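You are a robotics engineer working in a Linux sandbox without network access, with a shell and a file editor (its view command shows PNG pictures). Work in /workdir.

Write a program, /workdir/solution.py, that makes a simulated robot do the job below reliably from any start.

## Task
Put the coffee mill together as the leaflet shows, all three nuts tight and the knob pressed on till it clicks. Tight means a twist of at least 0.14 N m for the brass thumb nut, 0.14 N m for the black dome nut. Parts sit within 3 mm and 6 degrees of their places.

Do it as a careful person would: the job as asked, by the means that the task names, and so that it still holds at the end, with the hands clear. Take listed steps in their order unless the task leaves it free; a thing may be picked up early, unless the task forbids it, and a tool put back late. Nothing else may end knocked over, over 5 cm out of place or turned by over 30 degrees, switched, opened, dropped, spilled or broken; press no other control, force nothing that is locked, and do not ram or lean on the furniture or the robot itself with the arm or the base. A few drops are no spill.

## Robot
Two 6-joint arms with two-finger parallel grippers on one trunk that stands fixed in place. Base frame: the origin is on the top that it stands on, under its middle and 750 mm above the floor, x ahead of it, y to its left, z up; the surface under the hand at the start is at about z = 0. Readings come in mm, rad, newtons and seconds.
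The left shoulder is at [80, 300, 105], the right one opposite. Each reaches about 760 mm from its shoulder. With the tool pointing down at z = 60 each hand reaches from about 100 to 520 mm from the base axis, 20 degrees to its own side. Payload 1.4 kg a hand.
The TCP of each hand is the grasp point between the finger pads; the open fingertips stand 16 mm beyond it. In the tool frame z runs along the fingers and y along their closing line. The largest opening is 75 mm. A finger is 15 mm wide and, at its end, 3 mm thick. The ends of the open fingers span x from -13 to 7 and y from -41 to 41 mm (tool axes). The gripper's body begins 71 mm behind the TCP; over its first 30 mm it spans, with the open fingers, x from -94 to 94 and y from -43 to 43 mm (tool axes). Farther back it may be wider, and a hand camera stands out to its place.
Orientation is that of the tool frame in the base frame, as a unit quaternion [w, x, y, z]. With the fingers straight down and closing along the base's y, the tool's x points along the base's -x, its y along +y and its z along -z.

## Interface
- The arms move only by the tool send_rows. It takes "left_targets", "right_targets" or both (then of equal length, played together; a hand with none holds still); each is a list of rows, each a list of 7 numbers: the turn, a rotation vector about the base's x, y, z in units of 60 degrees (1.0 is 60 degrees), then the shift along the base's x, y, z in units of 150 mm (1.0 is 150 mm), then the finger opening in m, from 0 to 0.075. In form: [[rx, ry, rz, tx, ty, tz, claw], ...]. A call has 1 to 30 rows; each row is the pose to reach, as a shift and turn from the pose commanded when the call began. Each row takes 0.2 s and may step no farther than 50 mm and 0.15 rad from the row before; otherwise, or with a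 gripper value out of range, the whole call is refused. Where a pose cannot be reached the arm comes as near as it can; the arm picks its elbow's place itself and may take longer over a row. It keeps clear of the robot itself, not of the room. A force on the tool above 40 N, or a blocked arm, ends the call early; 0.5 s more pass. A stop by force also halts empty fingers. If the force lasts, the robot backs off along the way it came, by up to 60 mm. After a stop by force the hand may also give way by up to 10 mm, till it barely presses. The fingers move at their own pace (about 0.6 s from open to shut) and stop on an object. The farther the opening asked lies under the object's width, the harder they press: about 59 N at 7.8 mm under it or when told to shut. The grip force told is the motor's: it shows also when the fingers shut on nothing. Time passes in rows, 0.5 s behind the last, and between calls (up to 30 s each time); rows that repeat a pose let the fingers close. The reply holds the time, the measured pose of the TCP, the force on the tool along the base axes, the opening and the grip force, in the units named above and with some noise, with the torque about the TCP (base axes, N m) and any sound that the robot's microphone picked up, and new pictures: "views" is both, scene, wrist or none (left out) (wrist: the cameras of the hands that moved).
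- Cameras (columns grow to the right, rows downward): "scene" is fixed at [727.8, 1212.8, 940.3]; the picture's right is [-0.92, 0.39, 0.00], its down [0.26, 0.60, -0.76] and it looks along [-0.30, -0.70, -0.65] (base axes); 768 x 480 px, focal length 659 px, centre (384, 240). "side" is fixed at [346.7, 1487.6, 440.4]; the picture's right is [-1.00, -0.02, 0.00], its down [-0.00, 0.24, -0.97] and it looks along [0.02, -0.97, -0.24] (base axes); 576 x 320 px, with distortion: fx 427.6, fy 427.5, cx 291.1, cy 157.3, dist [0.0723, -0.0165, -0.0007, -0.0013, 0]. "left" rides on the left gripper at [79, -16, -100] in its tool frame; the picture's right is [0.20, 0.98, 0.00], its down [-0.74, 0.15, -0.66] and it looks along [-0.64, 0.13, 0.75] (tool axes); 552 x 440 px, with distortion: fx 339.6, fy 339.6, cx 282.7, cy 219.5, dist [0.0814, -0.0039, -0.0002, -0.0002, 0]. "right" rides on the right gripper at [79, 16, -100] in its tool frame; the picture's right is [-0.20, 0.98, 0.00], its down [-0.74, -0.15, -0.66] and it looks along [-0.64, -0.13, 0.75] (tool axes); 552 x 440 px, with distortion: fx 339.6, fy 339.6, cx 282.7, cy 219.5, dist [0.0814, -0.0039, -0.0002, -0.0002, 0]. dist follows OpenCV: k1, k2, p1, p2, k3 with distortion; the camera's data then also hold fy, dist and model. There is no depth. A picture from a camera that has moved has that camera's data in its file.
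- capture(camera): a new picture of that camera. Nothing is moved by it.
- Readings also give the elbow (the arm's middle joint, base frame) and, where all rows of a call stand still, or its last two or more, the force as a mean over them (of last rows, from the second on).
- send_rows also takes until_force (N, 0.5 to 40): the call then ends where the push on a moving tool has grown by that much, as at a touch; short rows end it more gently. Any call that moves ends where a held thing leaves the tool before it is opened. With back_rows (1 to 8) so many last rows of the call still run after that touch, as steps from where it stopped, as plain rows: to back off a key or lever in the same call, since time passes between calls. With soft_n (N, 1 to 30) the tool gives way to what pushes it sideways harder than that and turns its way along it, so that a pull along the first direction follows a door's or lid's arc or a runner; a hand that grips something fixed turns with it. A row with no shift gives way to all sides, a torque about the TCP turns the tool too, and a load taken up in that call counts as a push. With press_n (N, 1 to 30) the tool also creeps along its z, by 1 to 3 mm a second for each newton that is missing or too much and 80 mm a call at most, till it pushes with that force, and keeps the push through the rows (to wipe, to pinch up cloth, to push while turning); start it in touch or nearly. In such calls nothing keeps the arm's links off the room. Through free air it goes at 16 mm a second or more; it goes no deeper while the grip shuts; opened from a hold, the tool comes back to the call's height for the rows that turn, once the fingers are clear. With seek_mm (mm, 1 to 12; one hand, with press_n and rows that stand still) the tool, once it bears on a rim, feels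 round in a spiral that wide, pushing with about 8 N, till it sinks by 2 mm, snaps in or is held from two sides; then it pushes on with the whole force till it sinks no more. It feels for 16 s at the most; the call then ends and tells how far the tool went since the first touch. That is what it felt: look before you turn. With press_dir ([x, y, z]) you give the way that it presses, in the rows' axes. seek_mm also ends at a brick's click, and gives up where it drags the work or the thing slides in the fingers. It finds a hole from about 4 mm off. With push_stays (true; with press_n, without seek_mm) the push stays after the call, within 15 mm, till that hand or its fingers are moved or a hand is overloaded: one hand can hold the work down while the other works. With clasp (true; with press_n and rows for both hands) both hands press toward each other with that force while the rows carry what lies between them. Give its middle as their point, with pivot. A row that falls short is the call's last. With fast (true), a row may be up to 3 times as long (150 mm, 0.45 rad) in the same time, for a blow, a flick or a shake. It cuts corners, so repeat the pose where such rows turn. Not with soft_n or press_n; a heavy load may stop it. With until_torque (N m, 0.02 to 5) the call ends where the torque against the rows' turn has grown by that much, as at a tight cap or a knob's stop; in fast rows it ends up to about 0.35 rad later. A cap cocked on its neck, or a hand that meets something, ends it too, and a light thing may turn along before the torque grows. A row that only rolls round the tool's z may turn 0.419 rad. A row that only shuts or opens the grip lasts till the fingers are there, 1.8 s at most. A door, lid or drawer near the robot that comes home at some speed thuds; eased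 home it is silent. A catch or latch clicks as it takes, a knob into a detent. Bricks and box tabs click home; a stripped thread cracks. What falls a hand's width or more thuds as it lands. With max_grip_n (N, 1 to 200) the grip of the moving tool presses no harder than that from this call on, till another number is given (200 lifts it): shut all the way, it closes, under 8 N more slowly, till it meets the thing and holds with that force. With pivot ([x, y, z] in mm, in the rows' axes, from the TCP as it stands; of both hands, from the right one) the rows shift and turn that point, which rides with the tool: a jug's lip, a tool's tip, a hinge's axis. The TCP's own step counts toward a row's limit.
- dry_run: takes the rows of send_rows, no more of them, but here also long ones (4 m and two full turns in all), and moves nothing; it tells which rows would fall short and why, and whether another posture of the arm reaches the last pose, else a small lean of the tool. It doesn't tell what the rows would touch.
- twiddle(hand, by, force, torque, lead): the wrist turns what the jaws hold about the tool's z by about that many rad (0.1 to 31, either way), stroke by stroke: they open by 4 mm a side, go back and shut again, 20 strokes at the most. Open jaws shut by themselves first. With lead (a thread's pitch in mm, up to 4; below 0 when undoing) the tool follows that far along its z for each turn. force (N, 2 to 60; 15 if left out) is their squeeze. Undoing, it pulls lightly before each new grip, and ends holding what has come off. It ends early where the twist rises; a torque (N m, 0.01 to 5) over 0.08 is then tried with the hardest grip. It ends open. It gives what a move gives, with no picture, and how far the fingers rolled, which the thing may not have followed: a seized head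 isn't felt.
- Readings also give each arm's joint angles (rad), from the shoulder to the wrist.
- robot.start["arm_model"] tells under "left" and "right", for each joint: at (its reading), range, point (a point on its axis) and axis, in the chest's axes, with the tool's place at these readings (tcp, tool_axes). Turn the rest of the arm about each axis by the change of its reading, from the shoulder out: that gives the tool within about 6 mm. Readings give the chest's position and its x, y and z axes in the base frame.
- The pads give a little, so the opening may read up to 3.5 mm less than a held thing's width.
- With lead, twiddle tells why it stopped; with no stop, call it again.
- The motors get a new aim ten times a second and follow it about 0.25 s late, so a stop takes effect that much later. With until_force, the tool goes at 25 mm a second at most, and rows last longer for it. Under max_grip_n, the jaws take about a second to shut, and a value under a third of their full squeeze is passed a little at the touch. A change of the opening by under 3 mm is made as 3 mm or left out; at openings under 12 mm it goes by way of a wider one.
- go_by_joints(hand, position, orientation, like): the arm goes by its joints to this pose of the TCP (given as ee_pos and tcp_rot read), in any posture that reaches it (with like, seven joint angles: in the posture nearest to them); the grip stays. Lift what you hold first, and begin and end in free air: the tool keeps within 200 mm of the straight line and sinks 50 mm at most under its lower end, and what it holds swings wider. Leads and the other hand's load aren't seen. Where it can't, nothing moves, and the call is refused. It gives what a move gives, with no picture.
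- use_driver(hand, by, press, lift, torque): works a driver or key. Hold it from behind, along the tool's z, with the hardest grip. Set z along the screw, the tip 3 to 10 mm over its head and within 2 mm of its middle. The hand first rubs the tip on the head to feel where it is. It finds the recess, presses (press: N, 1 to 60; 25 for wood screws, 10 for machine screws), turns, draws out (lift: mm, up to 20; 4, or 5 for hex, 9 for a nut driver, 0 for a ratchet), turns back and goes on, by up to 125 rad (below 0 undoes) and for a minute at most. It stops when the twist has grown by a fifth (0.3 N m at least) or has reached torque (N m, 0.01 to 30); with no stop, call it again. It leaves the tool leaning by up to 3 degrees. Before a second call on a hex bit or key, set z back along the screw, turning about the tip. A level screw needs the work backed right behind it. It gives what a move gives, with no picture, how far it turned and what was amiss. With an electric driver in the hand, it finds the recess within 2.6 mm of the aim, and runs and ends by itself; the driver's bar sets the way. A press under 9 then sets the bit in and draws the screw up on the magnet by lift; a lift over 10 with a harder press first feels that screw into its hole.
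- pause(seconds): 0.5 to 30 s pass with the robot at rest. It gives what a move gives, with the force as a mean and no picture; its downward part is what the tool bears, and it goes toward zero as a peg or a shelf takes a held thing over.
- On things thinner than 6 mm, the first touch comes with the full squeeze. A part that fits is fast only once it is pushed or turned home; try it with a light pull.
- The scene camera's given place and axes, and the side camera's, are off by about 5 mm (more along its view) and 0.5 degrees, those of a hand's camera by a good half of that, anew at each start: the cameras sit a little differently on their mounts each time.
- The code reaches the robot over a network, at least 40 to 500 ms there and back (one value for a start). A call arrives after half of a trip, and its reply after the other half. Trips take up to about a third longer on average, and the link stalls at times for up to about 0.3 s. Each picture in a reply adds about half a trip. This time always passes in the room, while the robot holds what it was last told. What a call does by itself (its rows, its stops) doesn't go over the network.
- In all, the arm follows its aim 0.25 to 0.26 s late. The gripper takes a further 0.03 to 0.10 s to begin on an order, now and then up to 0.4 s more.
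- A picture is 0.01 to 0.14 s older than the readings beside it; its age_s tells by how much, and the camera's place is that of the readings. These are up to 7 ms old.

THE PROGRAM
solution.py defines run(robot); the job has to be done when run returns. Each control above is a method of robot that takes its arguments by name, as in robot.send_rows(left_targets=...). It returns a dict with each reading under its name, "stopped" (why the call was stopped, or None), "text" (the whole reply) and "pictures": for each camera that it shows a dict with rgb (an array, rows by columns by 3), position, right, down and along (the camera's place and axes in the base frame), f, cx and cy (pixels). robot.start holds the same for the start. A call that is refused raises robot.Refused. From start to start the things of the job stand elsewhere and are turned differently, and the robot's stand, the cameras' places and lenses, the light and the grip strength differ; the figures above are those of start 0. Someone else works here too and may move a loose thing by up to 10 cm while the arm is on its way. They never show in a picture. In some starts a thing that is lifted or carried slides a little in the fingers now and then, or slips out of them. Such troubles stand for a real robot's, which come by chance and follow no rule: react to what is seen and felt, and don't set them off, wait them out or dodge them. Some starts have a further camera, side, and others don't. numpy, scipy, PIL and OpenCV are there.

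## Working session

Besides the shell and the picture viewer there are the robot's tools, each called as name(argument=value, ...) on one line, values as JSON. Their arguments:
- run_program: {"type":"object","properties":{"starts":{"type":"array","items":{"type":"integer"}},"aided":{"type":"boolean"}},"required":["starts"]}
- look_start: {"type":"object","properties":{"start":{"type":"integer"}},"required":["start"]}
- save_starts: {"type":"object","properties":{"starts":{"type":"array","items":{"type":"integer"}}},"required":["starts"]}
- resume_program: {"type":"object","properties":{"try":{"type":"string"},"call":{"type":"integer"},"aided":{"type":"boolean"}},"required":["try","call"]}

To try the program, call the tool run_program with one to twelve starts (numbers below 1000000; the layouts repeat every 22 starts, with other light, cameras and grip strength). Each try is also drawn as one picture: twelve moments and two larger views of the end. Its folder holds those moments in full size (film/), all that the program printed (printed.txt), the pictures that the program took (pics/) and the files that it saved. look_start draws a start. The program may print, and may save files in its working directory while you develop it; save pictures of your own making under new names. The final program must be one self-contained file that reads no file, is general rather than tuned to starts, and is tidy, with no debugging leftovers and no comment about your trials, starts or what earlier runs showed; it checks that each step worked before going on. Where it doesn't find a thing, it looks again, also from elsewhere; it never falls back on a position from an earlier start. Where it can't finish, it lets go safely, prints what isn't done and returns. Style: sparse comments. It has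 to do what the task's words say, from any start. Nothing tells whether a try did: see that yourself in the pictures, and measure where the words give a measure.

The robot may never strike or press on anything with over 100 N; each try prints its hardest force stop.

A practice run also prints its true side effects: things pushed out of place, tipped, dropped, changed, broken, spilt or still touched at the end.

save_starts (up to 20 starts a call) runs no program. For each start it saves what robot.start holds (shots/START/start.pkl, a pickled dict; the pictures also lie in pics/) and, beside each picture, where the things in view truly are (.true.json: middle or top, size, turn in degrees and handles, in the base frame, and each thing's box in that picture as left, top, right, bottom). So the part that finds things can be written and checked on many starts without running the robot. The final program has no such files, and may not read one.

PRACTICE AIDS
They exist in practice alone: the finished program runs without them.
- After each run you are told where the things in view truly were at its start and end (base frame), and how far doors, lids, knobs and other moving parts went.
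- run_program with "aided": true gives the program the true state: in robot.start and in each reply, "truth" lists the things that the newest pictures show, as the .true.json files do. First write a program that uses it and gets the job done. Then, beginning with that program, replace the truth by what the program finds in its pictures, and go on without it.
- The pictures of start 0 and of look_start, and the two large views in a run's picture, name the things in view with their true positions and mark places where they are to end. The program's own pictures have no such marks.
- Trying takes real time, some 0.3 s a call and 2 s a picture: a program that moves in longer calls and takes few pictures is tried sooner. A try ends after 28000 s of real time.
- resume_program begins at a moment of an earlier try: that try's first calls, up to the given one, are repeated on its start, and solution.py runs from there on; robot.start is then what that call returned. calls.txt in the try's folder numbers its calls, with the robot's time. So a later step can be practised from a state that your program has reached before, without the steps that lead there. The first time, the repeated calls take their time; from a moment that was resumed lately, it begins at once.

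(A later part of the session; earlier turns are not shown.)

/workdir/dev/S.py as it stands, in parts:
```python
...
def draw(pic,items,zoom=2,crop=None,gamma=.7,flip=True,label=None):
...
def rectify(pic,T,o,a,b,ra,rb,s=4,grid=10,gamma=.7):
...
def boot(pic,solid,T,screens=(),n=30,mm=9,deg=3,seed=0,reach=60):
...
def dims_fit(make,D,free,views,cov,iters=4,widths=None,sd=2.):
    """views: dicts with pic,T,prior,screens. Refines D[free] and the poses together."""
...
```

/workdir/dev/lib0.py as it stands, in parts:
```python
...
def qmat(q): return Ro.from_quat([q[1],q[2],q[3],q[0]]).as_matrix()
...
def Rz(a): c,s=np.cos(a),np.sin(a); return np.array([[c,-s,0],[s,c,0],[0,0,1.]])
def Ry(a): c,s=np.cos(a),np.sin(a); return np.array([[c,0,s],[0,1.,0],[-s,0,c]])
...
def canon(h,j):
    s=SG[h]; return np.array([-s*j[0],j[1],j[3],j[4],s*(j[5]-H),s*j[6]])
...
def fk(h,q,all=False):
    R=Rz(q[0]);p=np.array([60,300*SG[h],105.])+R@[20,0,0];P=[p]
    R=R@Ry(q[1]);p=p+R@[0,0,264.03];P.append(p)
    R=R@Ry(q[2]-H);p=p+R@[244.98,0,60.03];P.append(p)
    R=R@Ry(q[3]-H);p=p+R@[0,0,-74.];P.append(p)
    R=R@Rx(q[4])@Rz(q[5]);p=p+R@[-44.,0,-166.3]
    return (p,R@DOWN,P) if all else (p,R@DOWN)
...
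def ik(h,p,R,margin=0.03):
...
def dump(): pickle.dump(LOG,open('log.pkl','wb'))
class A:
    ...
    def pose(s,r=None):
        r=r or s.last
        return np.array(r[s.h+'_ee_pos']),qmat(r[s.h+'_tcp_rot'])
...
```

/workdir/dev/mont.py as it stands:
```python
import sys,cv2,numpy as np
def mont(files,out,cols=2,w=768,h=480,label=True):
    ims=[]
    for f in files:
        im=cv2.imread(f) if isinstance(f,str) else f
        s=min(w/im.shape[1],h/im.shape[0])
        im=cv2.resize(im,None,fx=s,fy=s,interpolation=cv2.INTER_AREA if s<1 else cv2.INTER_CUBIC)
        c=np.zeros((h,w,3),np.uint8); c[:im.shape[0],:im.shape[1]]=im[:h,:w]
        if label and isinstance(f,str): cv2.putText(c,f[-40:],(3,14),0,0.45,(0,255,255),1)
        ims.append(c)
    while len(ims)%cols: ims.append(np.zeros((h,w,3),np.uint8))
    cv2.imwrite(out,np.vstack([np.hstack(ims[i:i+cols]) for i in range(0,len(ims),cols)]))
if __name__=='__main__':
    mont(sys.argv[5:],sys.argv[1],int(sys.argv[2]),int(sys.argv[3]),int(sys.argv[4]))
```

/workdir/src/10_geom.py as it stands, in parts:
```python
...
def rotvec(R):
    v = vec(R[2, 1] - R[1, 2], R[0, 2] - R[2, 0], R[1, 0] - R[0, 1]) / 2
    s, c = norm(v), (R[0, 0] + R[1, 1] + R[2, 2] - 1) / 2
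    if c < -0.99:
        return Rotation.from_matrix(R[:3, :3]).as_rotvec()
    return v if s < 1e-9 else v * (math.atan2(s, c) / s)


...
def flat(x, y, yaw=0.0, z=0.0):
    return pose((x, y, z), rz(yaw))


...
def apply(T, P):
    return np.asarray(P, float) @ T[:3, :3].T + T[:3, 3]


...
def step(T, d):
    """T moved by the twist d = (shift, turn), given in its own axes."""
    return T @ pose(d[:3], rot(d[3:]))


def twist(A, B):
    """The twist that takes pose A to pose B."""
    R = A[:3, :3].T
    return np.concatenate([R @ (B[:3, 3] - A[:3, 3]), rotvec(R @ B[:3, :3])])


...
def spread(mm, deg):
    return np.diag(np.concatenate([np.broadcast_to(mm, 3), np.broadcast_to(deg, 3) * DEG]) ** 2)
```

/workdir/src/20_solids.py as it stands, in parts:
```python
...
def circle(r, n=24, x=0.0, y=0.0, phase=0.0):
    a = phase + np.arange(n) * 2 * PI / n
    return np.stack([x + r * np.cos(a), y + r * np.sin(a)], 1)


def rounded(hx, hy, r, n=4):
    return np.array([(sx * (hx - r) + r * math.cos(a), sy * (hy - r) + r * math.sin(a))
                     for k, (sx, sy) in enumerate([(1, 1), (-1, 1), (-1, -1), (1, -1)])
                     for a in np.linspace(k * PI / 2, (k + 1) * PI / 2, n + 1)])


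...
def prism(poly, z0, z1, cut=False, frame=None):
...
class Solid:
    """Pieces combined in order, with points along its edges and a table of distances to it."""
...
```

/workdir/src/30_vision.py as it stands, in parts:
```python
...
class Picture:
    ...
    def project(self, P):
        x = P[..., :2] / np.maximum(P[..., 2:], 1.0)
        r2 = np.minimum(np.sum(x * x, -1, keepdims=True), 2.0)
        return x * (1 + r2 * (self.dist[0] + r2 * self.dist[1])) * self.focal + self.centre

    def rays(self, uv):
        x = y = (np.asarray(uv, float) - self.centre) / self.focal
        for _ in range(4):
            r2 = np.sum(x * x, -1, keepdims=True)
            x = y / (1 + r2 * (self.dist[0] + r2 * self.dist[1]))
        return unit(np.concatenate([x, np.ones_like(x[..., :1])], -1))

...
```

View /workdir/view/a.png

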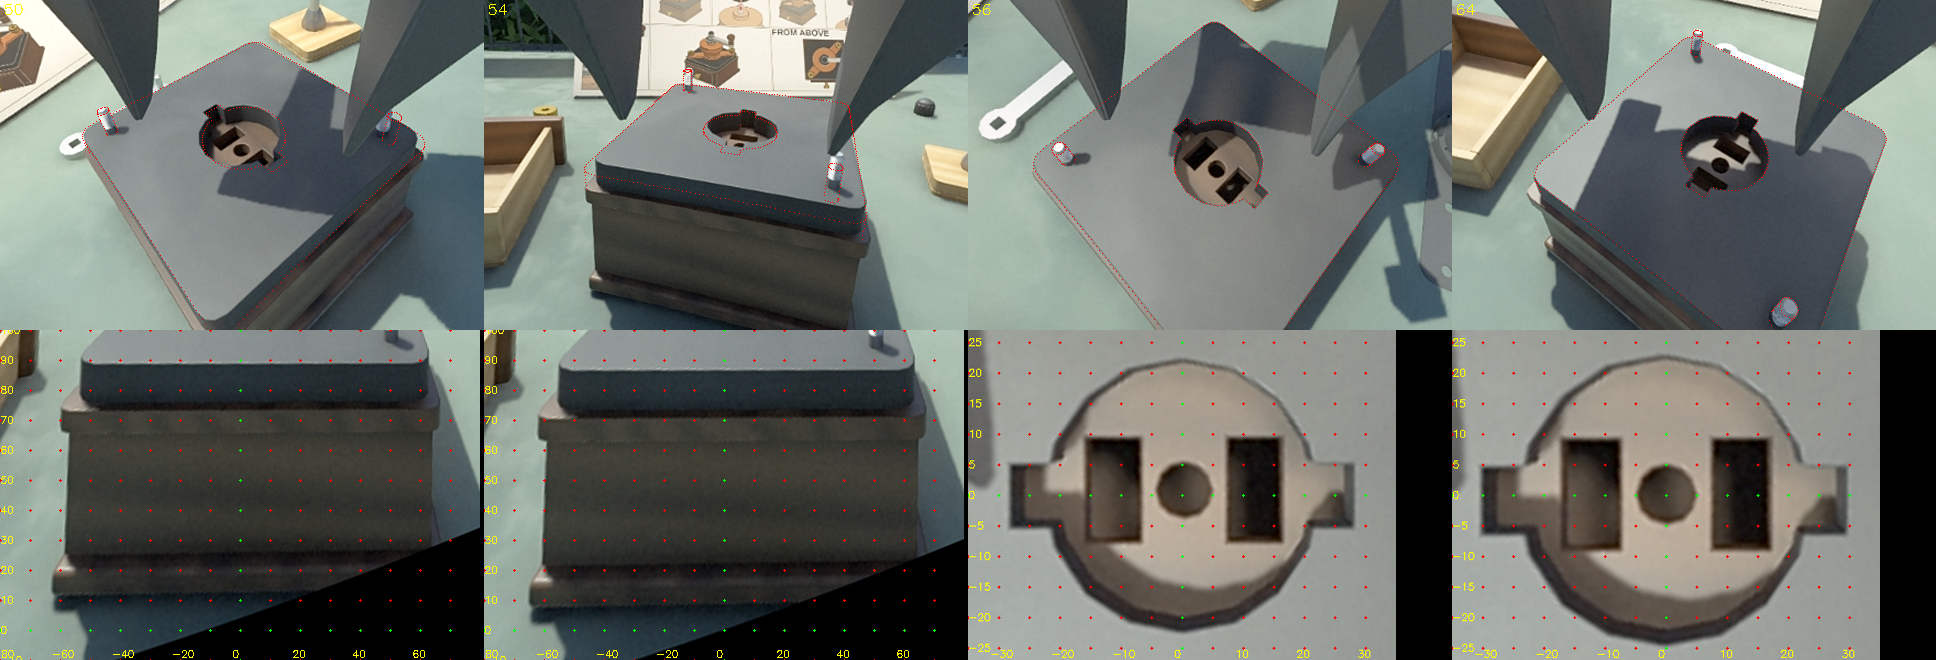

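```bash
cd /workdir/dev; cat > m3.py <<'E'
from S import *
L=pickle.load(open('../runs/008_start11/log.pkl','rb'))
D=dict(h=66,r=8,z0=65,z1=77,pr=22.4,nx=28.1,ny=5.15,s=52,sr=3,sz=93,br=4.7,w0=7.7,w1=17,wy=8.7,c=70,cz=57,w=67,pz=8,cr=3,zb=0)
def make(D,raw=False):
    g=type('o',(),D)
    P=[prism(rounded(g.h,g.h,g.r),g.z0,g.z1),box(-g.w,g.w,-g.w,g.w,g.pz,g.cz),prism(rounded(g.c,g.c,g.cr,2),g.cz,g.z0),prism(rounded(g.c,g.c,g.cr,2),g.zb,g.pz),
       prism(circle(g.pr,16),g.z0,g.z1,True),box(-g.nx,g.nx,-g.ny,g.ny,g.z0,g.z1,True),rod(g.sr,g.z1,g.sz,frame=flat(g.s,g.s)),rod(g.sr,g.z1,g.sz,frame=flat(-g.s,-g.s)),
       rod(g.br,55,g.z0,True),box(g.w0,g.w1,-g.wy,g.wy,55,g.z0,True),box(-g.w1,-g.w0,-g.wy,g.wy,55,g.z0,True)]
    return P if raw else Solid(P,2,1.5)
body=make(D)
B=flat(225,406,158*DEG);V=[];old=pickle.load(open('m2.pkl','rb'))
for i,T in old.items():
    pic=Picture(L[i]['r']['pictures']['left']);T=T@pose((0,0,2))
    if i in(50,54): T=boot(pic,body,T,n=80,mm=6,deg=3).T
    V.append(dict(i=i,pic=pic,T=T,prior=T))
body=dims_fit(make,D,[k for k in D if k not in('s','z1')],V,spread(8,5),5)
pickle.dump({v['i']:(v['T'],v['fit'].info) for v in V},open('m3.pkl','wb'))
v={v['i']:v for v in V}
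ims=[draw(v[i]['pic'],[(body,v[i]['T'])],1.5,(60,0,500,300),label=i) for i in(50,54,76)]
mont(ims,'../view/a.png',3,660,450)
E
python3 m3.py
cat > k1.py <<'E'
from S import *
import lib0
from scipy.optimize import least_squares
L=pickle.load(open('../runs/008_start11/log.pkl','rb'));M=pickle.load(open('m3.pkl','rb'))
data=[]
for i,(T,info) in M.items():
    r=L[i]['r'];pic=Picture(r['pictures']['left']);q=lib0.canon('left',r['left_joint angles'])
    tool=pose(*lib0.fk('left',q));dq=q-lib0.ik('left',L[i]['p'],L[i]['R'],-.1)
    data.append((i,q,inv(tool)@pic.given,T,dq,pic.given))
X=data[0][2]
for i,q,_,T,dq,g in data:
    B=flat(225,406,158*DEG);A=pose(*lib0.fk('left',q));d=B@inv(T)@inv(X)
    print(i,q,'tcp err',d[:3,3]-A[:3,3],'rot',rotvec(d[:3,:3]@A[:3,:3].T)/DEG,'dq',(dq*1000).round())
def grav(q):
    p,R,P=lib0.fk('left',q,True);c=[(P[0]+P[1])/2,(P[1]+P[2])/2,P[3],P[3]+R@[0,0,80]];m=[1.5,1.,.8,.8]
    W=lib0.Rz(q[0]);ay=W[:,1];ax=W@lib0.Ry(q[1]+q[2]+q[3]-PI)@[1,0,0]
    t=lambda o,a,k:sum(a@np.cross(c[j]-o,[0,0,-m[j]*9.8e-3]) for j in range(k,4))
    return vec(0,t(P[0],ay,0),t(P[1],ay,1),t(P[2],ay,2),t(P[3],ax,3),0)
for name,use in(('off+cam',(1,0,0,0)),('+sag',(1,1,0,0)),('+sag+play(dq)',(1,1,1,0)),('+sag+play(g)',(1,1,0,1)),('all',(1,1,1,1))):
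    def res(x,full=False):
        out=[]
        for i,q,_,T,dq,g in data:
            G=grav(q);qq=q+x[:6]+use[1]*x[15:21]*G+use[2]*x[21:27]*np.tanh(dq/.003)+use[3]*x[27:33]*np.tanh(G/.05)
            C=step(pose(*lib0.fk('left',qq))@X,x[6:12]);d=twist(C@T,flat(225+x[12],406+x[13],158*DEG+x[14]));out.append(d*[1,1,1,150,150,150])
        if full: return np.array(out)
        return np.r_[np.ravel(out)/.3,x[:6]/.05,x[6:9]/3,x[9:12]/.006,x[12:14]/.5,x[14]/.006,x[15:]/.02]
    x=least_squares(res,np.zeros(33),x_scale=np.r_[[.01]*6,[1]*3,[.01]*3,1,1,[.01]*19]).x;r=res(x,True)
    print(name,'rms',np.sqrt((r**2).mean(0))*[1,1,1,.382,.382,.382]);print('  off',x[:6]/DEG,'cam',x[6:9],x[9:12]/DEG,'B',x[12:15],'\n  sag',x[15:21]/DEG,x[21:27]/DEG,x[27:]/DEG)
E
python3 k1.py
```

```text
h=66.04(0.02) r=8.12(0.08) z0=62.85(0.03) pr=22.41(0.02) nx=28.08(0.04) ny=5.14(0.04) sr=3.00(0.02) sz=93.08(0.07) br=4.64(0.03) w0=7.63(0.03) w1=17.30(0.04) wy=9.19(0.04) c=69.40(0.03) cz=55.11(0.05) w=65.80(0.03) pz=9.82(0.09) cr=5.72(0.10) zb=0.56(0.12)
scores [0.69 0.75 0.74 0.77 0.72 0.78 0.78 0.75 0.8  0.77 0.8  0.76 0.73 0.7  0.79 0.75]
50 [ 0.71 -0.39  2.08  1.41 -0.22 -1.97] tcp err [-11.27  10.89   8.31] rot [ 4.44 -0.78  0.11] dq [ 3.  7. -9. -2.  4. -4.]
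52 [ 0.38 -0.25  2.04  1.41 -0.01 -1.66] tcp err [-4.56 10.19  8.22] rot [ 2.78 -2.06 -0.27] dq [ 1. -1.  6. -4. -1. -3.]
54 [ 1.26 -0.48  2.18  1.44 -0.56 -1.6 ] tcp err [-20.83   9.22   1.07] rot [ 2.58  1.62 -0.42] dq [-2.  2. -7. -2.  6.  5.]
56 [ 0.21 -0.2   2.    1.47  0.13 -1.59] tcp err [-1.27  8.13 10.03] rot [ 3.08 -2.43 -0.51] dq [ 3. -3.  7. -0. -7. -8.]
58 [ 0.66 -0.49  2.15  1.31 -0.2  -1.38] tcp err [-11.58  10.52   7.68] rot [ 3.5  -0.54  0.26] dq [-8.  3. -4. -1.  7.  2.]
60 [ 0.33 -0.35  2.11  1.33  0.04 -1.32] tcp err [-5.97  8.14  9.18] rot [ 3.21 -1.97 -0.06] dq [-6. -5.  5. -1. -0. -1.]
62 [-0.11 -0.06  2.03  1.46  0.38 -1.03] tcp err [1.62 0.99 8.39] rot [ 2.52 -3.85 -1.15] dq [ 3.  0.  3. -3. -4. -8.]
64 [ 0.65 -0.14  1.92  1.41 -0.14 -0.64] tcp err [-11.09   8.88   4.66] rot [ 3.48 -0.55 -0.53] dq [-8. -1.  8. -1.  5.  1.]
66 [ 0.38  0.03  1.83  1.45  0.07 -0.5 ] tcp err [-4.99  6.86  5.24] rot [ 3.6  -1.48 -0.73] dq [-2. -5.  2. -2. -2. -2.]
68 [ 0.1  -0.08  1.91  1.45  0.33  0.04] tcp err [-3.17  1.35  5.48] rot [ 3.38 -3.09 -0.66] dq [-3.  1.  0. -3. -3. -2.]
70 [ 1.01 -0.32  2.09  1.32 -0.24  0.83] tcp err [-12.04   4.08   2.2 ] rot [ 2.85  1.41 -0.31] dq [-8.  5. -8. -4.  3.  4.]
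72 [ 0.54 -0.39  2.09  1.31  0.13  1.02] tcp err [-6.55  3.46  5.42] rot [ 3.22 -0.74  0.25] dq [ 4.  7. -1.  5. -6. -7.]
74 [ 0.58 -0.29  2.05  1.34  0.14  1.22] tcp err [-4.81  3.21  4.5 ] rot [ 3.77 -0.35 -0.27] dq [-2. -2.  3.  1.  2. -7.]
76 [ 0.14 -0.41  2.11  1.37  0.42  1.4 ] tcp err [-1.67 -0.85  8.04] rot [ 2.61 -2.57  0.02] dq [  5.   3.  -4.  -9. -10. -14.]
78 [ 0.93 -0.3   2.1   1.37 -0.13  1.51] tcp err [-8.96  5.49  2.71] rot [ 3.09  0.77 -0.55] dq [-5. -5.  2. -0.  5. -0.]
80 [ 0.5  -0.44  2.12  1.37  0.18  1.89] tcp err [-2.65  4.61  8.25] rot [ 2.77 -1.12  0.02] dq [-1.  7. -6.  4. -5. -5.]
off+cam rms [1.03 1.05 0.96 0.4  0.32 0.14]
  off [-0.07 -1.11  2.09 -3.43  2.8   1.5 ] cam [  0.82   6.17 -10.95] [-0.11  0.26  0.18] B [5.84 2.47 0.03] 
  sag [0. 0. 0. 0. 0. 0.] [0. 0. 0. 0. 0. 0.] [0. 0. 0. 0. 0. 0.]
+sag rms [0.84 0.99 0.63 0.37 0.36 0.14]
  off [-0.07 -2.5   0.46 -2.96  2.81  1.71] cam [  0.64   5.21 -10.22] [-0.23  0.25  0.17] B [3.9  1.07 0.03] 
  sag [0.   0.31 0.33 0.81 1.17 0.  ] [0. 0. 0. 0. 0. 0.] [0. 0. 0. 0. 0. 0.]
+sag+play(dq) rms [0.82 0.96 0.58 0.35 0.37 0.1 ]
  off [-0.04 -2.34  0.71 -3.05  2.8   1.69] cam [  0.62   5.55 -10.55] [-0.2   0.25  0.17] B [3.82 1.03 0.03] 
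  sag [0.   0.25 0.3  0.85 0.53 0.  ] [ 0.11 -0.14  0.    0.01  0.15 -0.01] [0. 0. 0. 0. 0. 0.]
+sag+play(g) rms [0.84 0.93 0.66 0.36 0.37 0.14]
  off [-0.03 -2.14  0.86 -3.06  2.79  1.62] cam [  0.61   5.62 -10.61] [-0.22  0.25  0.17] B [3.76 1.03 0.03] 
  sag [-0.    0.29  0.26  1.34  1.1  -0.  ] [-0. -0. -0. -0. -0.  0.] [ 0.   -0.34  0.14 -0.13 -0.01  0.  ]
all rms [0.79 0.89 0.65 0.33 0.36 0.1 ]
  off [ 0.02 -2.01  1.02 -3.18  2.76  1.6 ] cam [  0.56   6.04 -11.05] [-0.19  0.26  0.18] B [3.71 0.98 0.03] 
  sag [ 0.    0.24  0.25  1.33  0.81 -0.  ] [ 0.13 -0.17 -0.03  0.01  0.26 -0.  ] [-0.   -0.32  0.16 -0.12 -0.17  0.  ]
```

View /workdir/view/a.png

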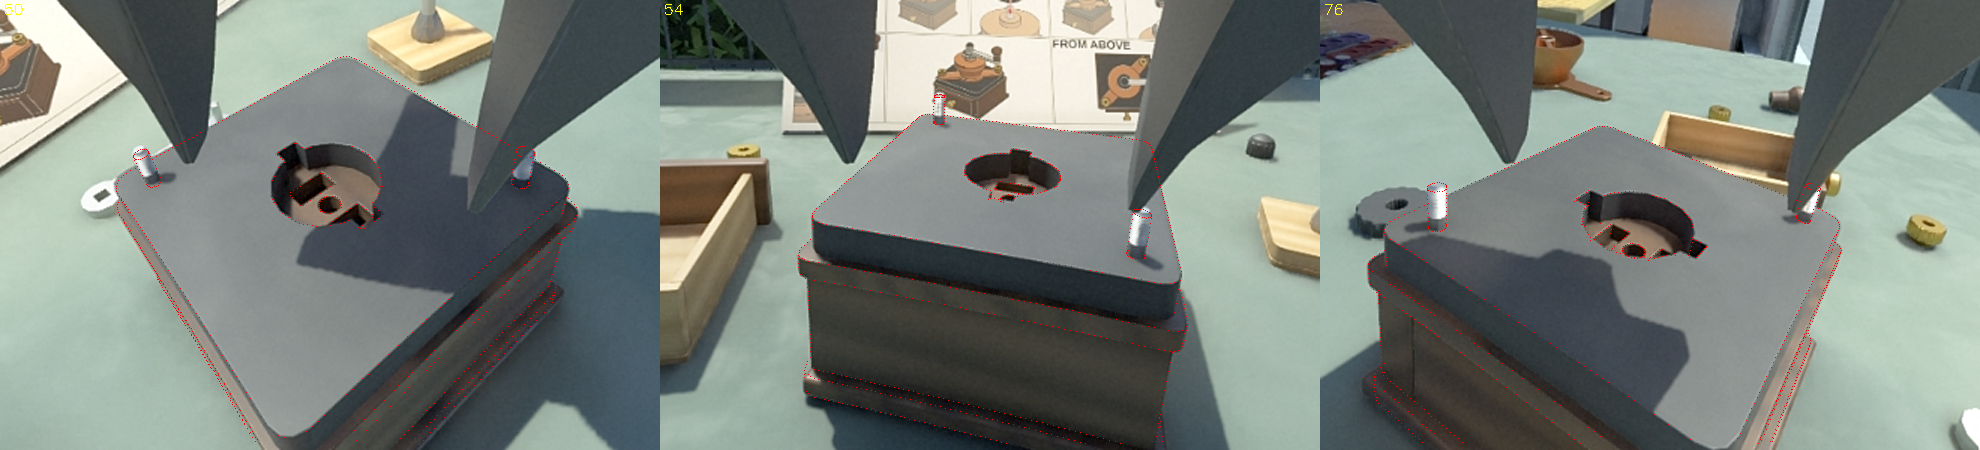

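```bash
cd /workdir/dev
cat > k2.py <<'E'
exec(open('k1.py').read().split('X=data')[0])
X=data[0][2]
for i,q,_,T,dq,g in sorted(data,key=lambda d:d[1][4]):
    B=flat(225,406,158*DEG)@pose((0,-1,0));A=pose(*lib0.fk('left',q));d=B@inv(T)@inv(X)
    print(i,q,'qerr',(lib0.ik('left',d[:3,3],d[:3,:3],-.3)-q)/DEG,'tool frame',twist(A,d)*[1,1,1,57.3,57.3,57.3])
ims=[]
for s in range(12):
    d=pickle.load(open(f'../shots/{s}/start.pkl','rb'));pic=Picture(d['pictures']['left'])
    tool=pose(d['left_ee_pos'],lib0.qmat(d['left_tcp_rot']));im=(255*(pic.rgb[:,:,::-1]/255.)**.6).astype('uint8')
    uv=pic.project(apply(inv(pic.given)@tool,[[0,-37.5,16],[0,37.5,16]]))
    out=[]
    for (u,v),(x,y) in zip(uv,((150,120),(350,155))):
        c=cv2.resize(im[y:y+60,x:x+50],None,fx=3,fy=3,interpolation=cv2.INTER_CUBIC);cv2.circle(c,(int((u-x)*3),int((v-y)*3)),2,(0,0,255),-1);cv2.drawMarker(c,(75,90),(0,255,0),0,9);out.append(c)
    ims.append(np.hstack(out))
mont(ims,'../view/a.png',6,300,180)
E
python3 k2.py
```

```text
54 [ 1.26 -0.48  2.18  1.44 -0.56 -1.6 ] qerr [ 6.17  0.38 -0.85  2.3   2.33 -7.64] tool frame [ 18.65   2.92 -12.9   -1.38   2.37   1.4 ]
70 [ 1.01 -0.32  2.09  1.32 -0.24  0.83] qerr [ 1.54 -1.66 -0.24  0.65  2.57 -2.05] tool frame [-7.34  9.22 -5.22 -0.71 -3.    0.83]
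50 [ 0.71 -0.39  2.08  1.41 -0.22 -1.97] qerr [ 2.65 -3.07  0.39 -0.33  2.63 -2.75] tool frame [ 12.68  -5.62 -11.63  -2.03   3.96   0.74]
58 [ 0.66 -0.49  2.15  1.31 -0.2  -1.38] qerr [ 3.33 -2.43 -0.12  0.55  1.74 -3.52] tool frame [ 13.87   2.16 -10.89  -2.9    1.93   0.67]
64 [ 0.65 -0.14  1.92  1.41 -0.14 -0.64] qerr [ 1.74 -2.77  0.88 -0.41  2.47 -2.23] tool frame [10.32  9.13 -6.54 -3.45 -0.5   0.78]
78 [ 0.93 -0.3   2.1   1.37 -0.13  1.51] qerr [ 1.17 -1.64 -0.14 -0.09  2.44 -1.71] tool frame [-10.27   0.65  -4.04   1.79  -2.58   0.74]
52 [ 0.38 -0.25  2.04  1.41 -0.01 -1.66] qerr [ 1.97 -2.66  0.31 -0.65  1.82 -2.18] tool frame [11.74 -1.22 -8.33 -2.78  2.07  0.19]
60 [ 0.33 -0.35  2.11  1.33  0.04 -1.32] qerr [ 1.14 -3.19  0.45 -0.26  2.28 -1.39] tool frame [10.83  0.87 -8.93 -3.41  1.6   0.09]
66 [ 0.38  0.03  1.83  1.45  0.07 -0.5 ] qerr [ 0.12 -2.82  1.27 -1.2   2.88 -0.44] tool frame [ 6.45  7.02 -4.31 -3.83 -1.    0.06]
56 [ 0.21 -0.2   2.    1.47  0.13 -1.59] qerr [ 0.58 -2.57  0.12 -0.71  2.59 -0.85] tool frame [10.29 -0.48 -8.79 -2.96  2.61 -0.21]
72 [ 0.54 -0.39  2.09  1.31  0.13  1.02] qerr [-0.08 -2.72  0.34  0.1   2.41 -0.04] tool frame [-5.28  5.99 -4.8   0.67 -3.23 -0.24]
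74 [ 0.58 -0.29  2.05  1.34  0.14  1.22] qerr [-0.89 -2.46  0.47 -0.29  3.01  0.45] tool frame [-5.64  3.37 -3.71  1.25 -3.59  0.06]
80 [ 0.5  -0.44  2.12  1.37  0.18  1.89] qerr [ 0.12 -1.82 -0.62  0.07  1.88 -0.31] tool frame [-6.51 -3.61 -6.96  2.77 -1.08 -0.27]
68 [ 0.1  -0.08  1.91  1.45  0.33  0.04] qerr [-1.55 -3.47  1.59 -1.04  2.98  1.32] tool frame [ 3.13  4.18 -3.96 -2.99 -3.42 -0.9 ]
62 [-0.11 -0.06  2.03  1.46  0.38 -1.03] qerr [-1.41 -2.88  0.82 -1.03  2.79  1.1 ] tool frame [ 4.73  2.07 -7.17 -4.53  0.9  -1.06]
76 [ 0.14 -0.41  2.11  1.37  0.42  1.4 ] qerr [-2.23 -2.56  0.02  0.63  2.46  2.25] tool frame [-3.34  1.28 -7.32  2.31 -2.64 -1.05]
```

View /workdir/view/a.png

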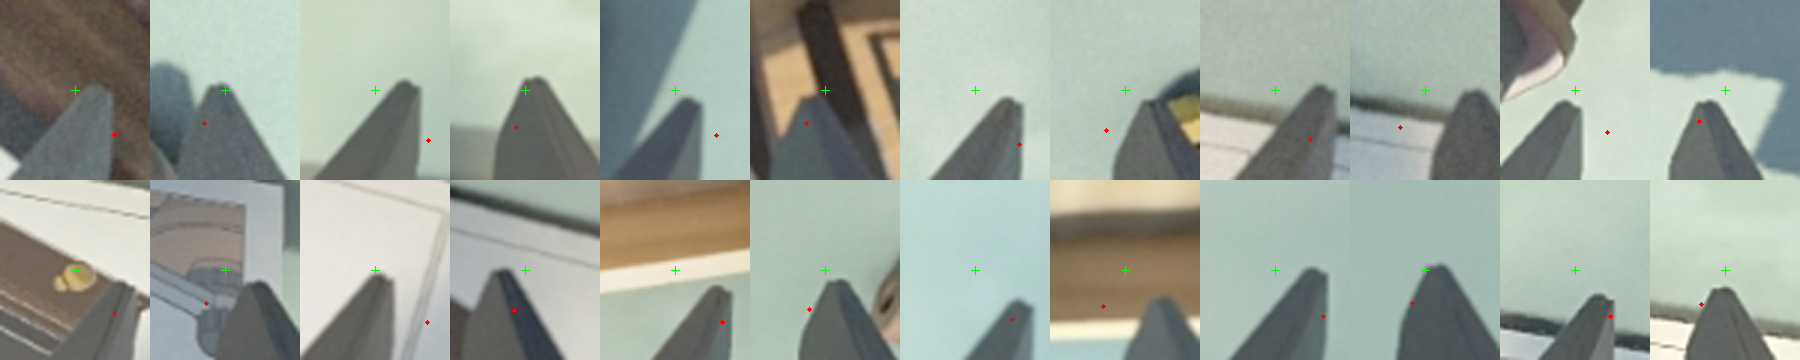

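```bash
cd /workdir/dev; cat > f1.py <<'E'
from S import *
L=pickle.load(open('../runs/009_start11/log.pkl','rb'))
ims=[]
for i,h in((2,'left'),(8,'left')):
    r=L[i]['r'];im=(255*(r['pictures'][h]['rgb'][:,:,::-1]/255.)**.6).astype('uint8')[130:]
    im=cv2.resize(im,None,fx=1.8,fy=1.8,interpolation=cv2.INTER_CUBIC)
    for u in range(0,552,50):
        for v in range(150,440,50):
            cv2.drawMarker(im,(int((u+.5)*1.8),int((v-130+.5)*1.8)),(0,0,255),0,5)
        cv2.putText(im,str(u),(int(u*1.8),12),0,.4,(0,0,255))
    for v in range(150,440,50): cv2.putText(im,str(v),(0,int((v-130)*1.8)),0,.4,(0,0,255))
    ims.append(im);print(r[h+'_width'])
cv2.imwrite('../view/a.png',np.hstack(ims))
E
python3 f1.py
```

```text
74.9
22.0
```

View /workdir/view/a.png

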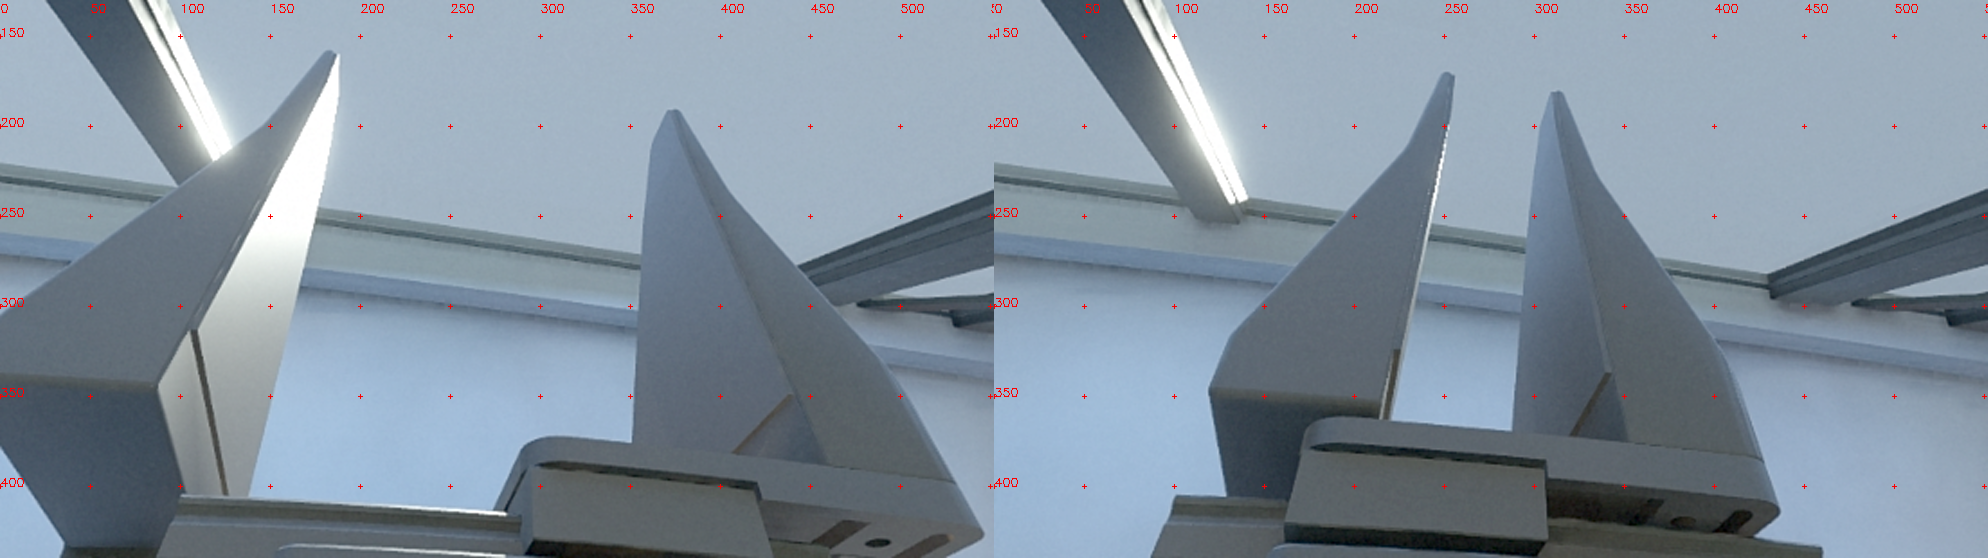

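```bash
cd /workdir/dev; cat > f2.py <<'E'
from S import *
import lib0
L=pickle.load(open('../runs/009_start11/log.pkl','rb'))
r=L[2]['r'];pic=Picture(r['pictures']['left']);X=inv(pose(r['left_ee_pos'],lib0.qmat(r['left_tcp_rot'])))@pic.given
def tri(a,b,s):
    A=np.zeros((3,3));v=np.zeros(3)
    for uv,w in((a,74.9),(b,22.)):
        d=X[:3,:3]@pic.rays(uv);M=np.eye(3)-np.outer(d,d);A+=M;v+=M@(X[:3,3]-[0,s*w/2,0])
    return np.linalg.solve(A,v)
P=lambda x,y:((x)/1.8-.5,y/1.8+130-.5)
for n,a,b,s in(('tipA out',(327,50),(1445,72),-1),('tipA in',(339,55),(1454,75),-1),('kinkA',(266,126),(1406,148),-1),('padA',(192,330),(1395,349),-1),('baseA in',(158,385),(1388,402),-1),
  ('tipB in',(669,110),(1553,91),1),('tipB out',(680,110),(1561,91),1),('shoulderB',(651,148),(1541,128),1),('kinkB',(727,190),(1594,177),1),('padB',(792,394),(1607,372),1),('baseB in',(833,467),(1630,443),1),('baseB out',(955,483),(1761,460),1),('kink2B',(893,370),(1720,352),1),('rack',(540,437),(1325,419),1),('rack corner',(983,530),(1779,508),1)):
    print(n,tri(P(*a),P(b[0]-994,b[1]),s))
def bp(uv,y):
    d=X[:3,:3]@pic.rays(uv);return X[:3,3]+d*(y-X[1,3])/d[1]
print('B far',[bp(P(*a),37.45) for a in((669,110),(651,148),(640,280),(633,441))])
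print('B near',[bp(P(*a),37.45) for a in((673,111),(720,215),(792,380),(833,467))])
print('A far',[bp(P(*a),-37.45) for a in((339,58),(338,100),(300,280),(249,495))])
print('A near',[bp(P(*a),-37.45) for a in((336,56),(270,180),(192,330),(158,385))])
ims=[]
for i in(24,35,33):
    r=L[i]['r'];pic=Picture(r['pictures']['right']);T=inv(pic.given)@pose(r['left_ee_pos'],lib0.qmat(r['left_tcp_rot']))
    w=r['left_width']/2
    if i==33: ims.append(rectify(pic,T,(20,0,0),(0,1,0),(0,0,-1),(-110,110),(-40,280),2.2,20,.55))
    else: ims.append(rectify(pic,T,(0,w*np.sign(inv(T)[1,3]),0),(-1,0,0),(0,0,-1),(-120,150),(-40,280),2.2,20,.55))
    print(inv(T)[:3,3])
cv2.imwrite('../view/a.png',np.hstack(ims))
E
python3 f2.py
```

```text
tipA out [ 4.59 -1.65 14.08]
tipA in [ 2.78  0.48 16.04]
kinkA [  2.29  -7.04 -10.73]
padA [  3.35  -3.39 -53.87]
baseA in [  6.07  -3.27 -62.72]
tipB in [ 3.59  1.24 15.63]
tipB out [ 6.02  2.24 12.54]
shoulderB [-7.91  1.25 15.83]
kinkB [  3.29   8.1  -10.59]
padB [  5.38   3.97 -54.76]
baseB in [  5.8    5.46 -64.47]
baseB out [  3.69  24.32 -63.48]
kink2B [  5.81  22.04 -49.07]
rack [  2.05 -32.47 -63.28]
rack corner [  3.48  24.78 -68.9 ]
B far [array([ 5.32, 37.45, 12.94]), array([-6.17, 37.45, 12.94]), array([-25.7 ,  37.45, -11.55]), array([-44.31,  37.45, -39.56])]
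B near [array([ 6.6 , 37.45, 10.85]), array([  9.65,  37.45, -24.26]), array([ 11.64,  37.45, -56.5 ]), array([ 12.7 ,  37.45, -67.84])]
A far [array([  0.09, -37.45,  18.62]), array([-11.63, -37.45,  18.72]), array([-34.31, -37.45, -16.69]), array([-53.5 , -37.45, -51.77])]
A near [array([  2.72, -37.45,  15.22]), array([ 10.07, -37.45, -32.08]), array([ 13.34, -37.45, -60.08]), array([ 15.37, -37.45, -67.62])]
[ -73.1  -286.21  -83.64]
[   8.07 -294.2   -83.29]
[278.69 -93.52 -85.37]
```

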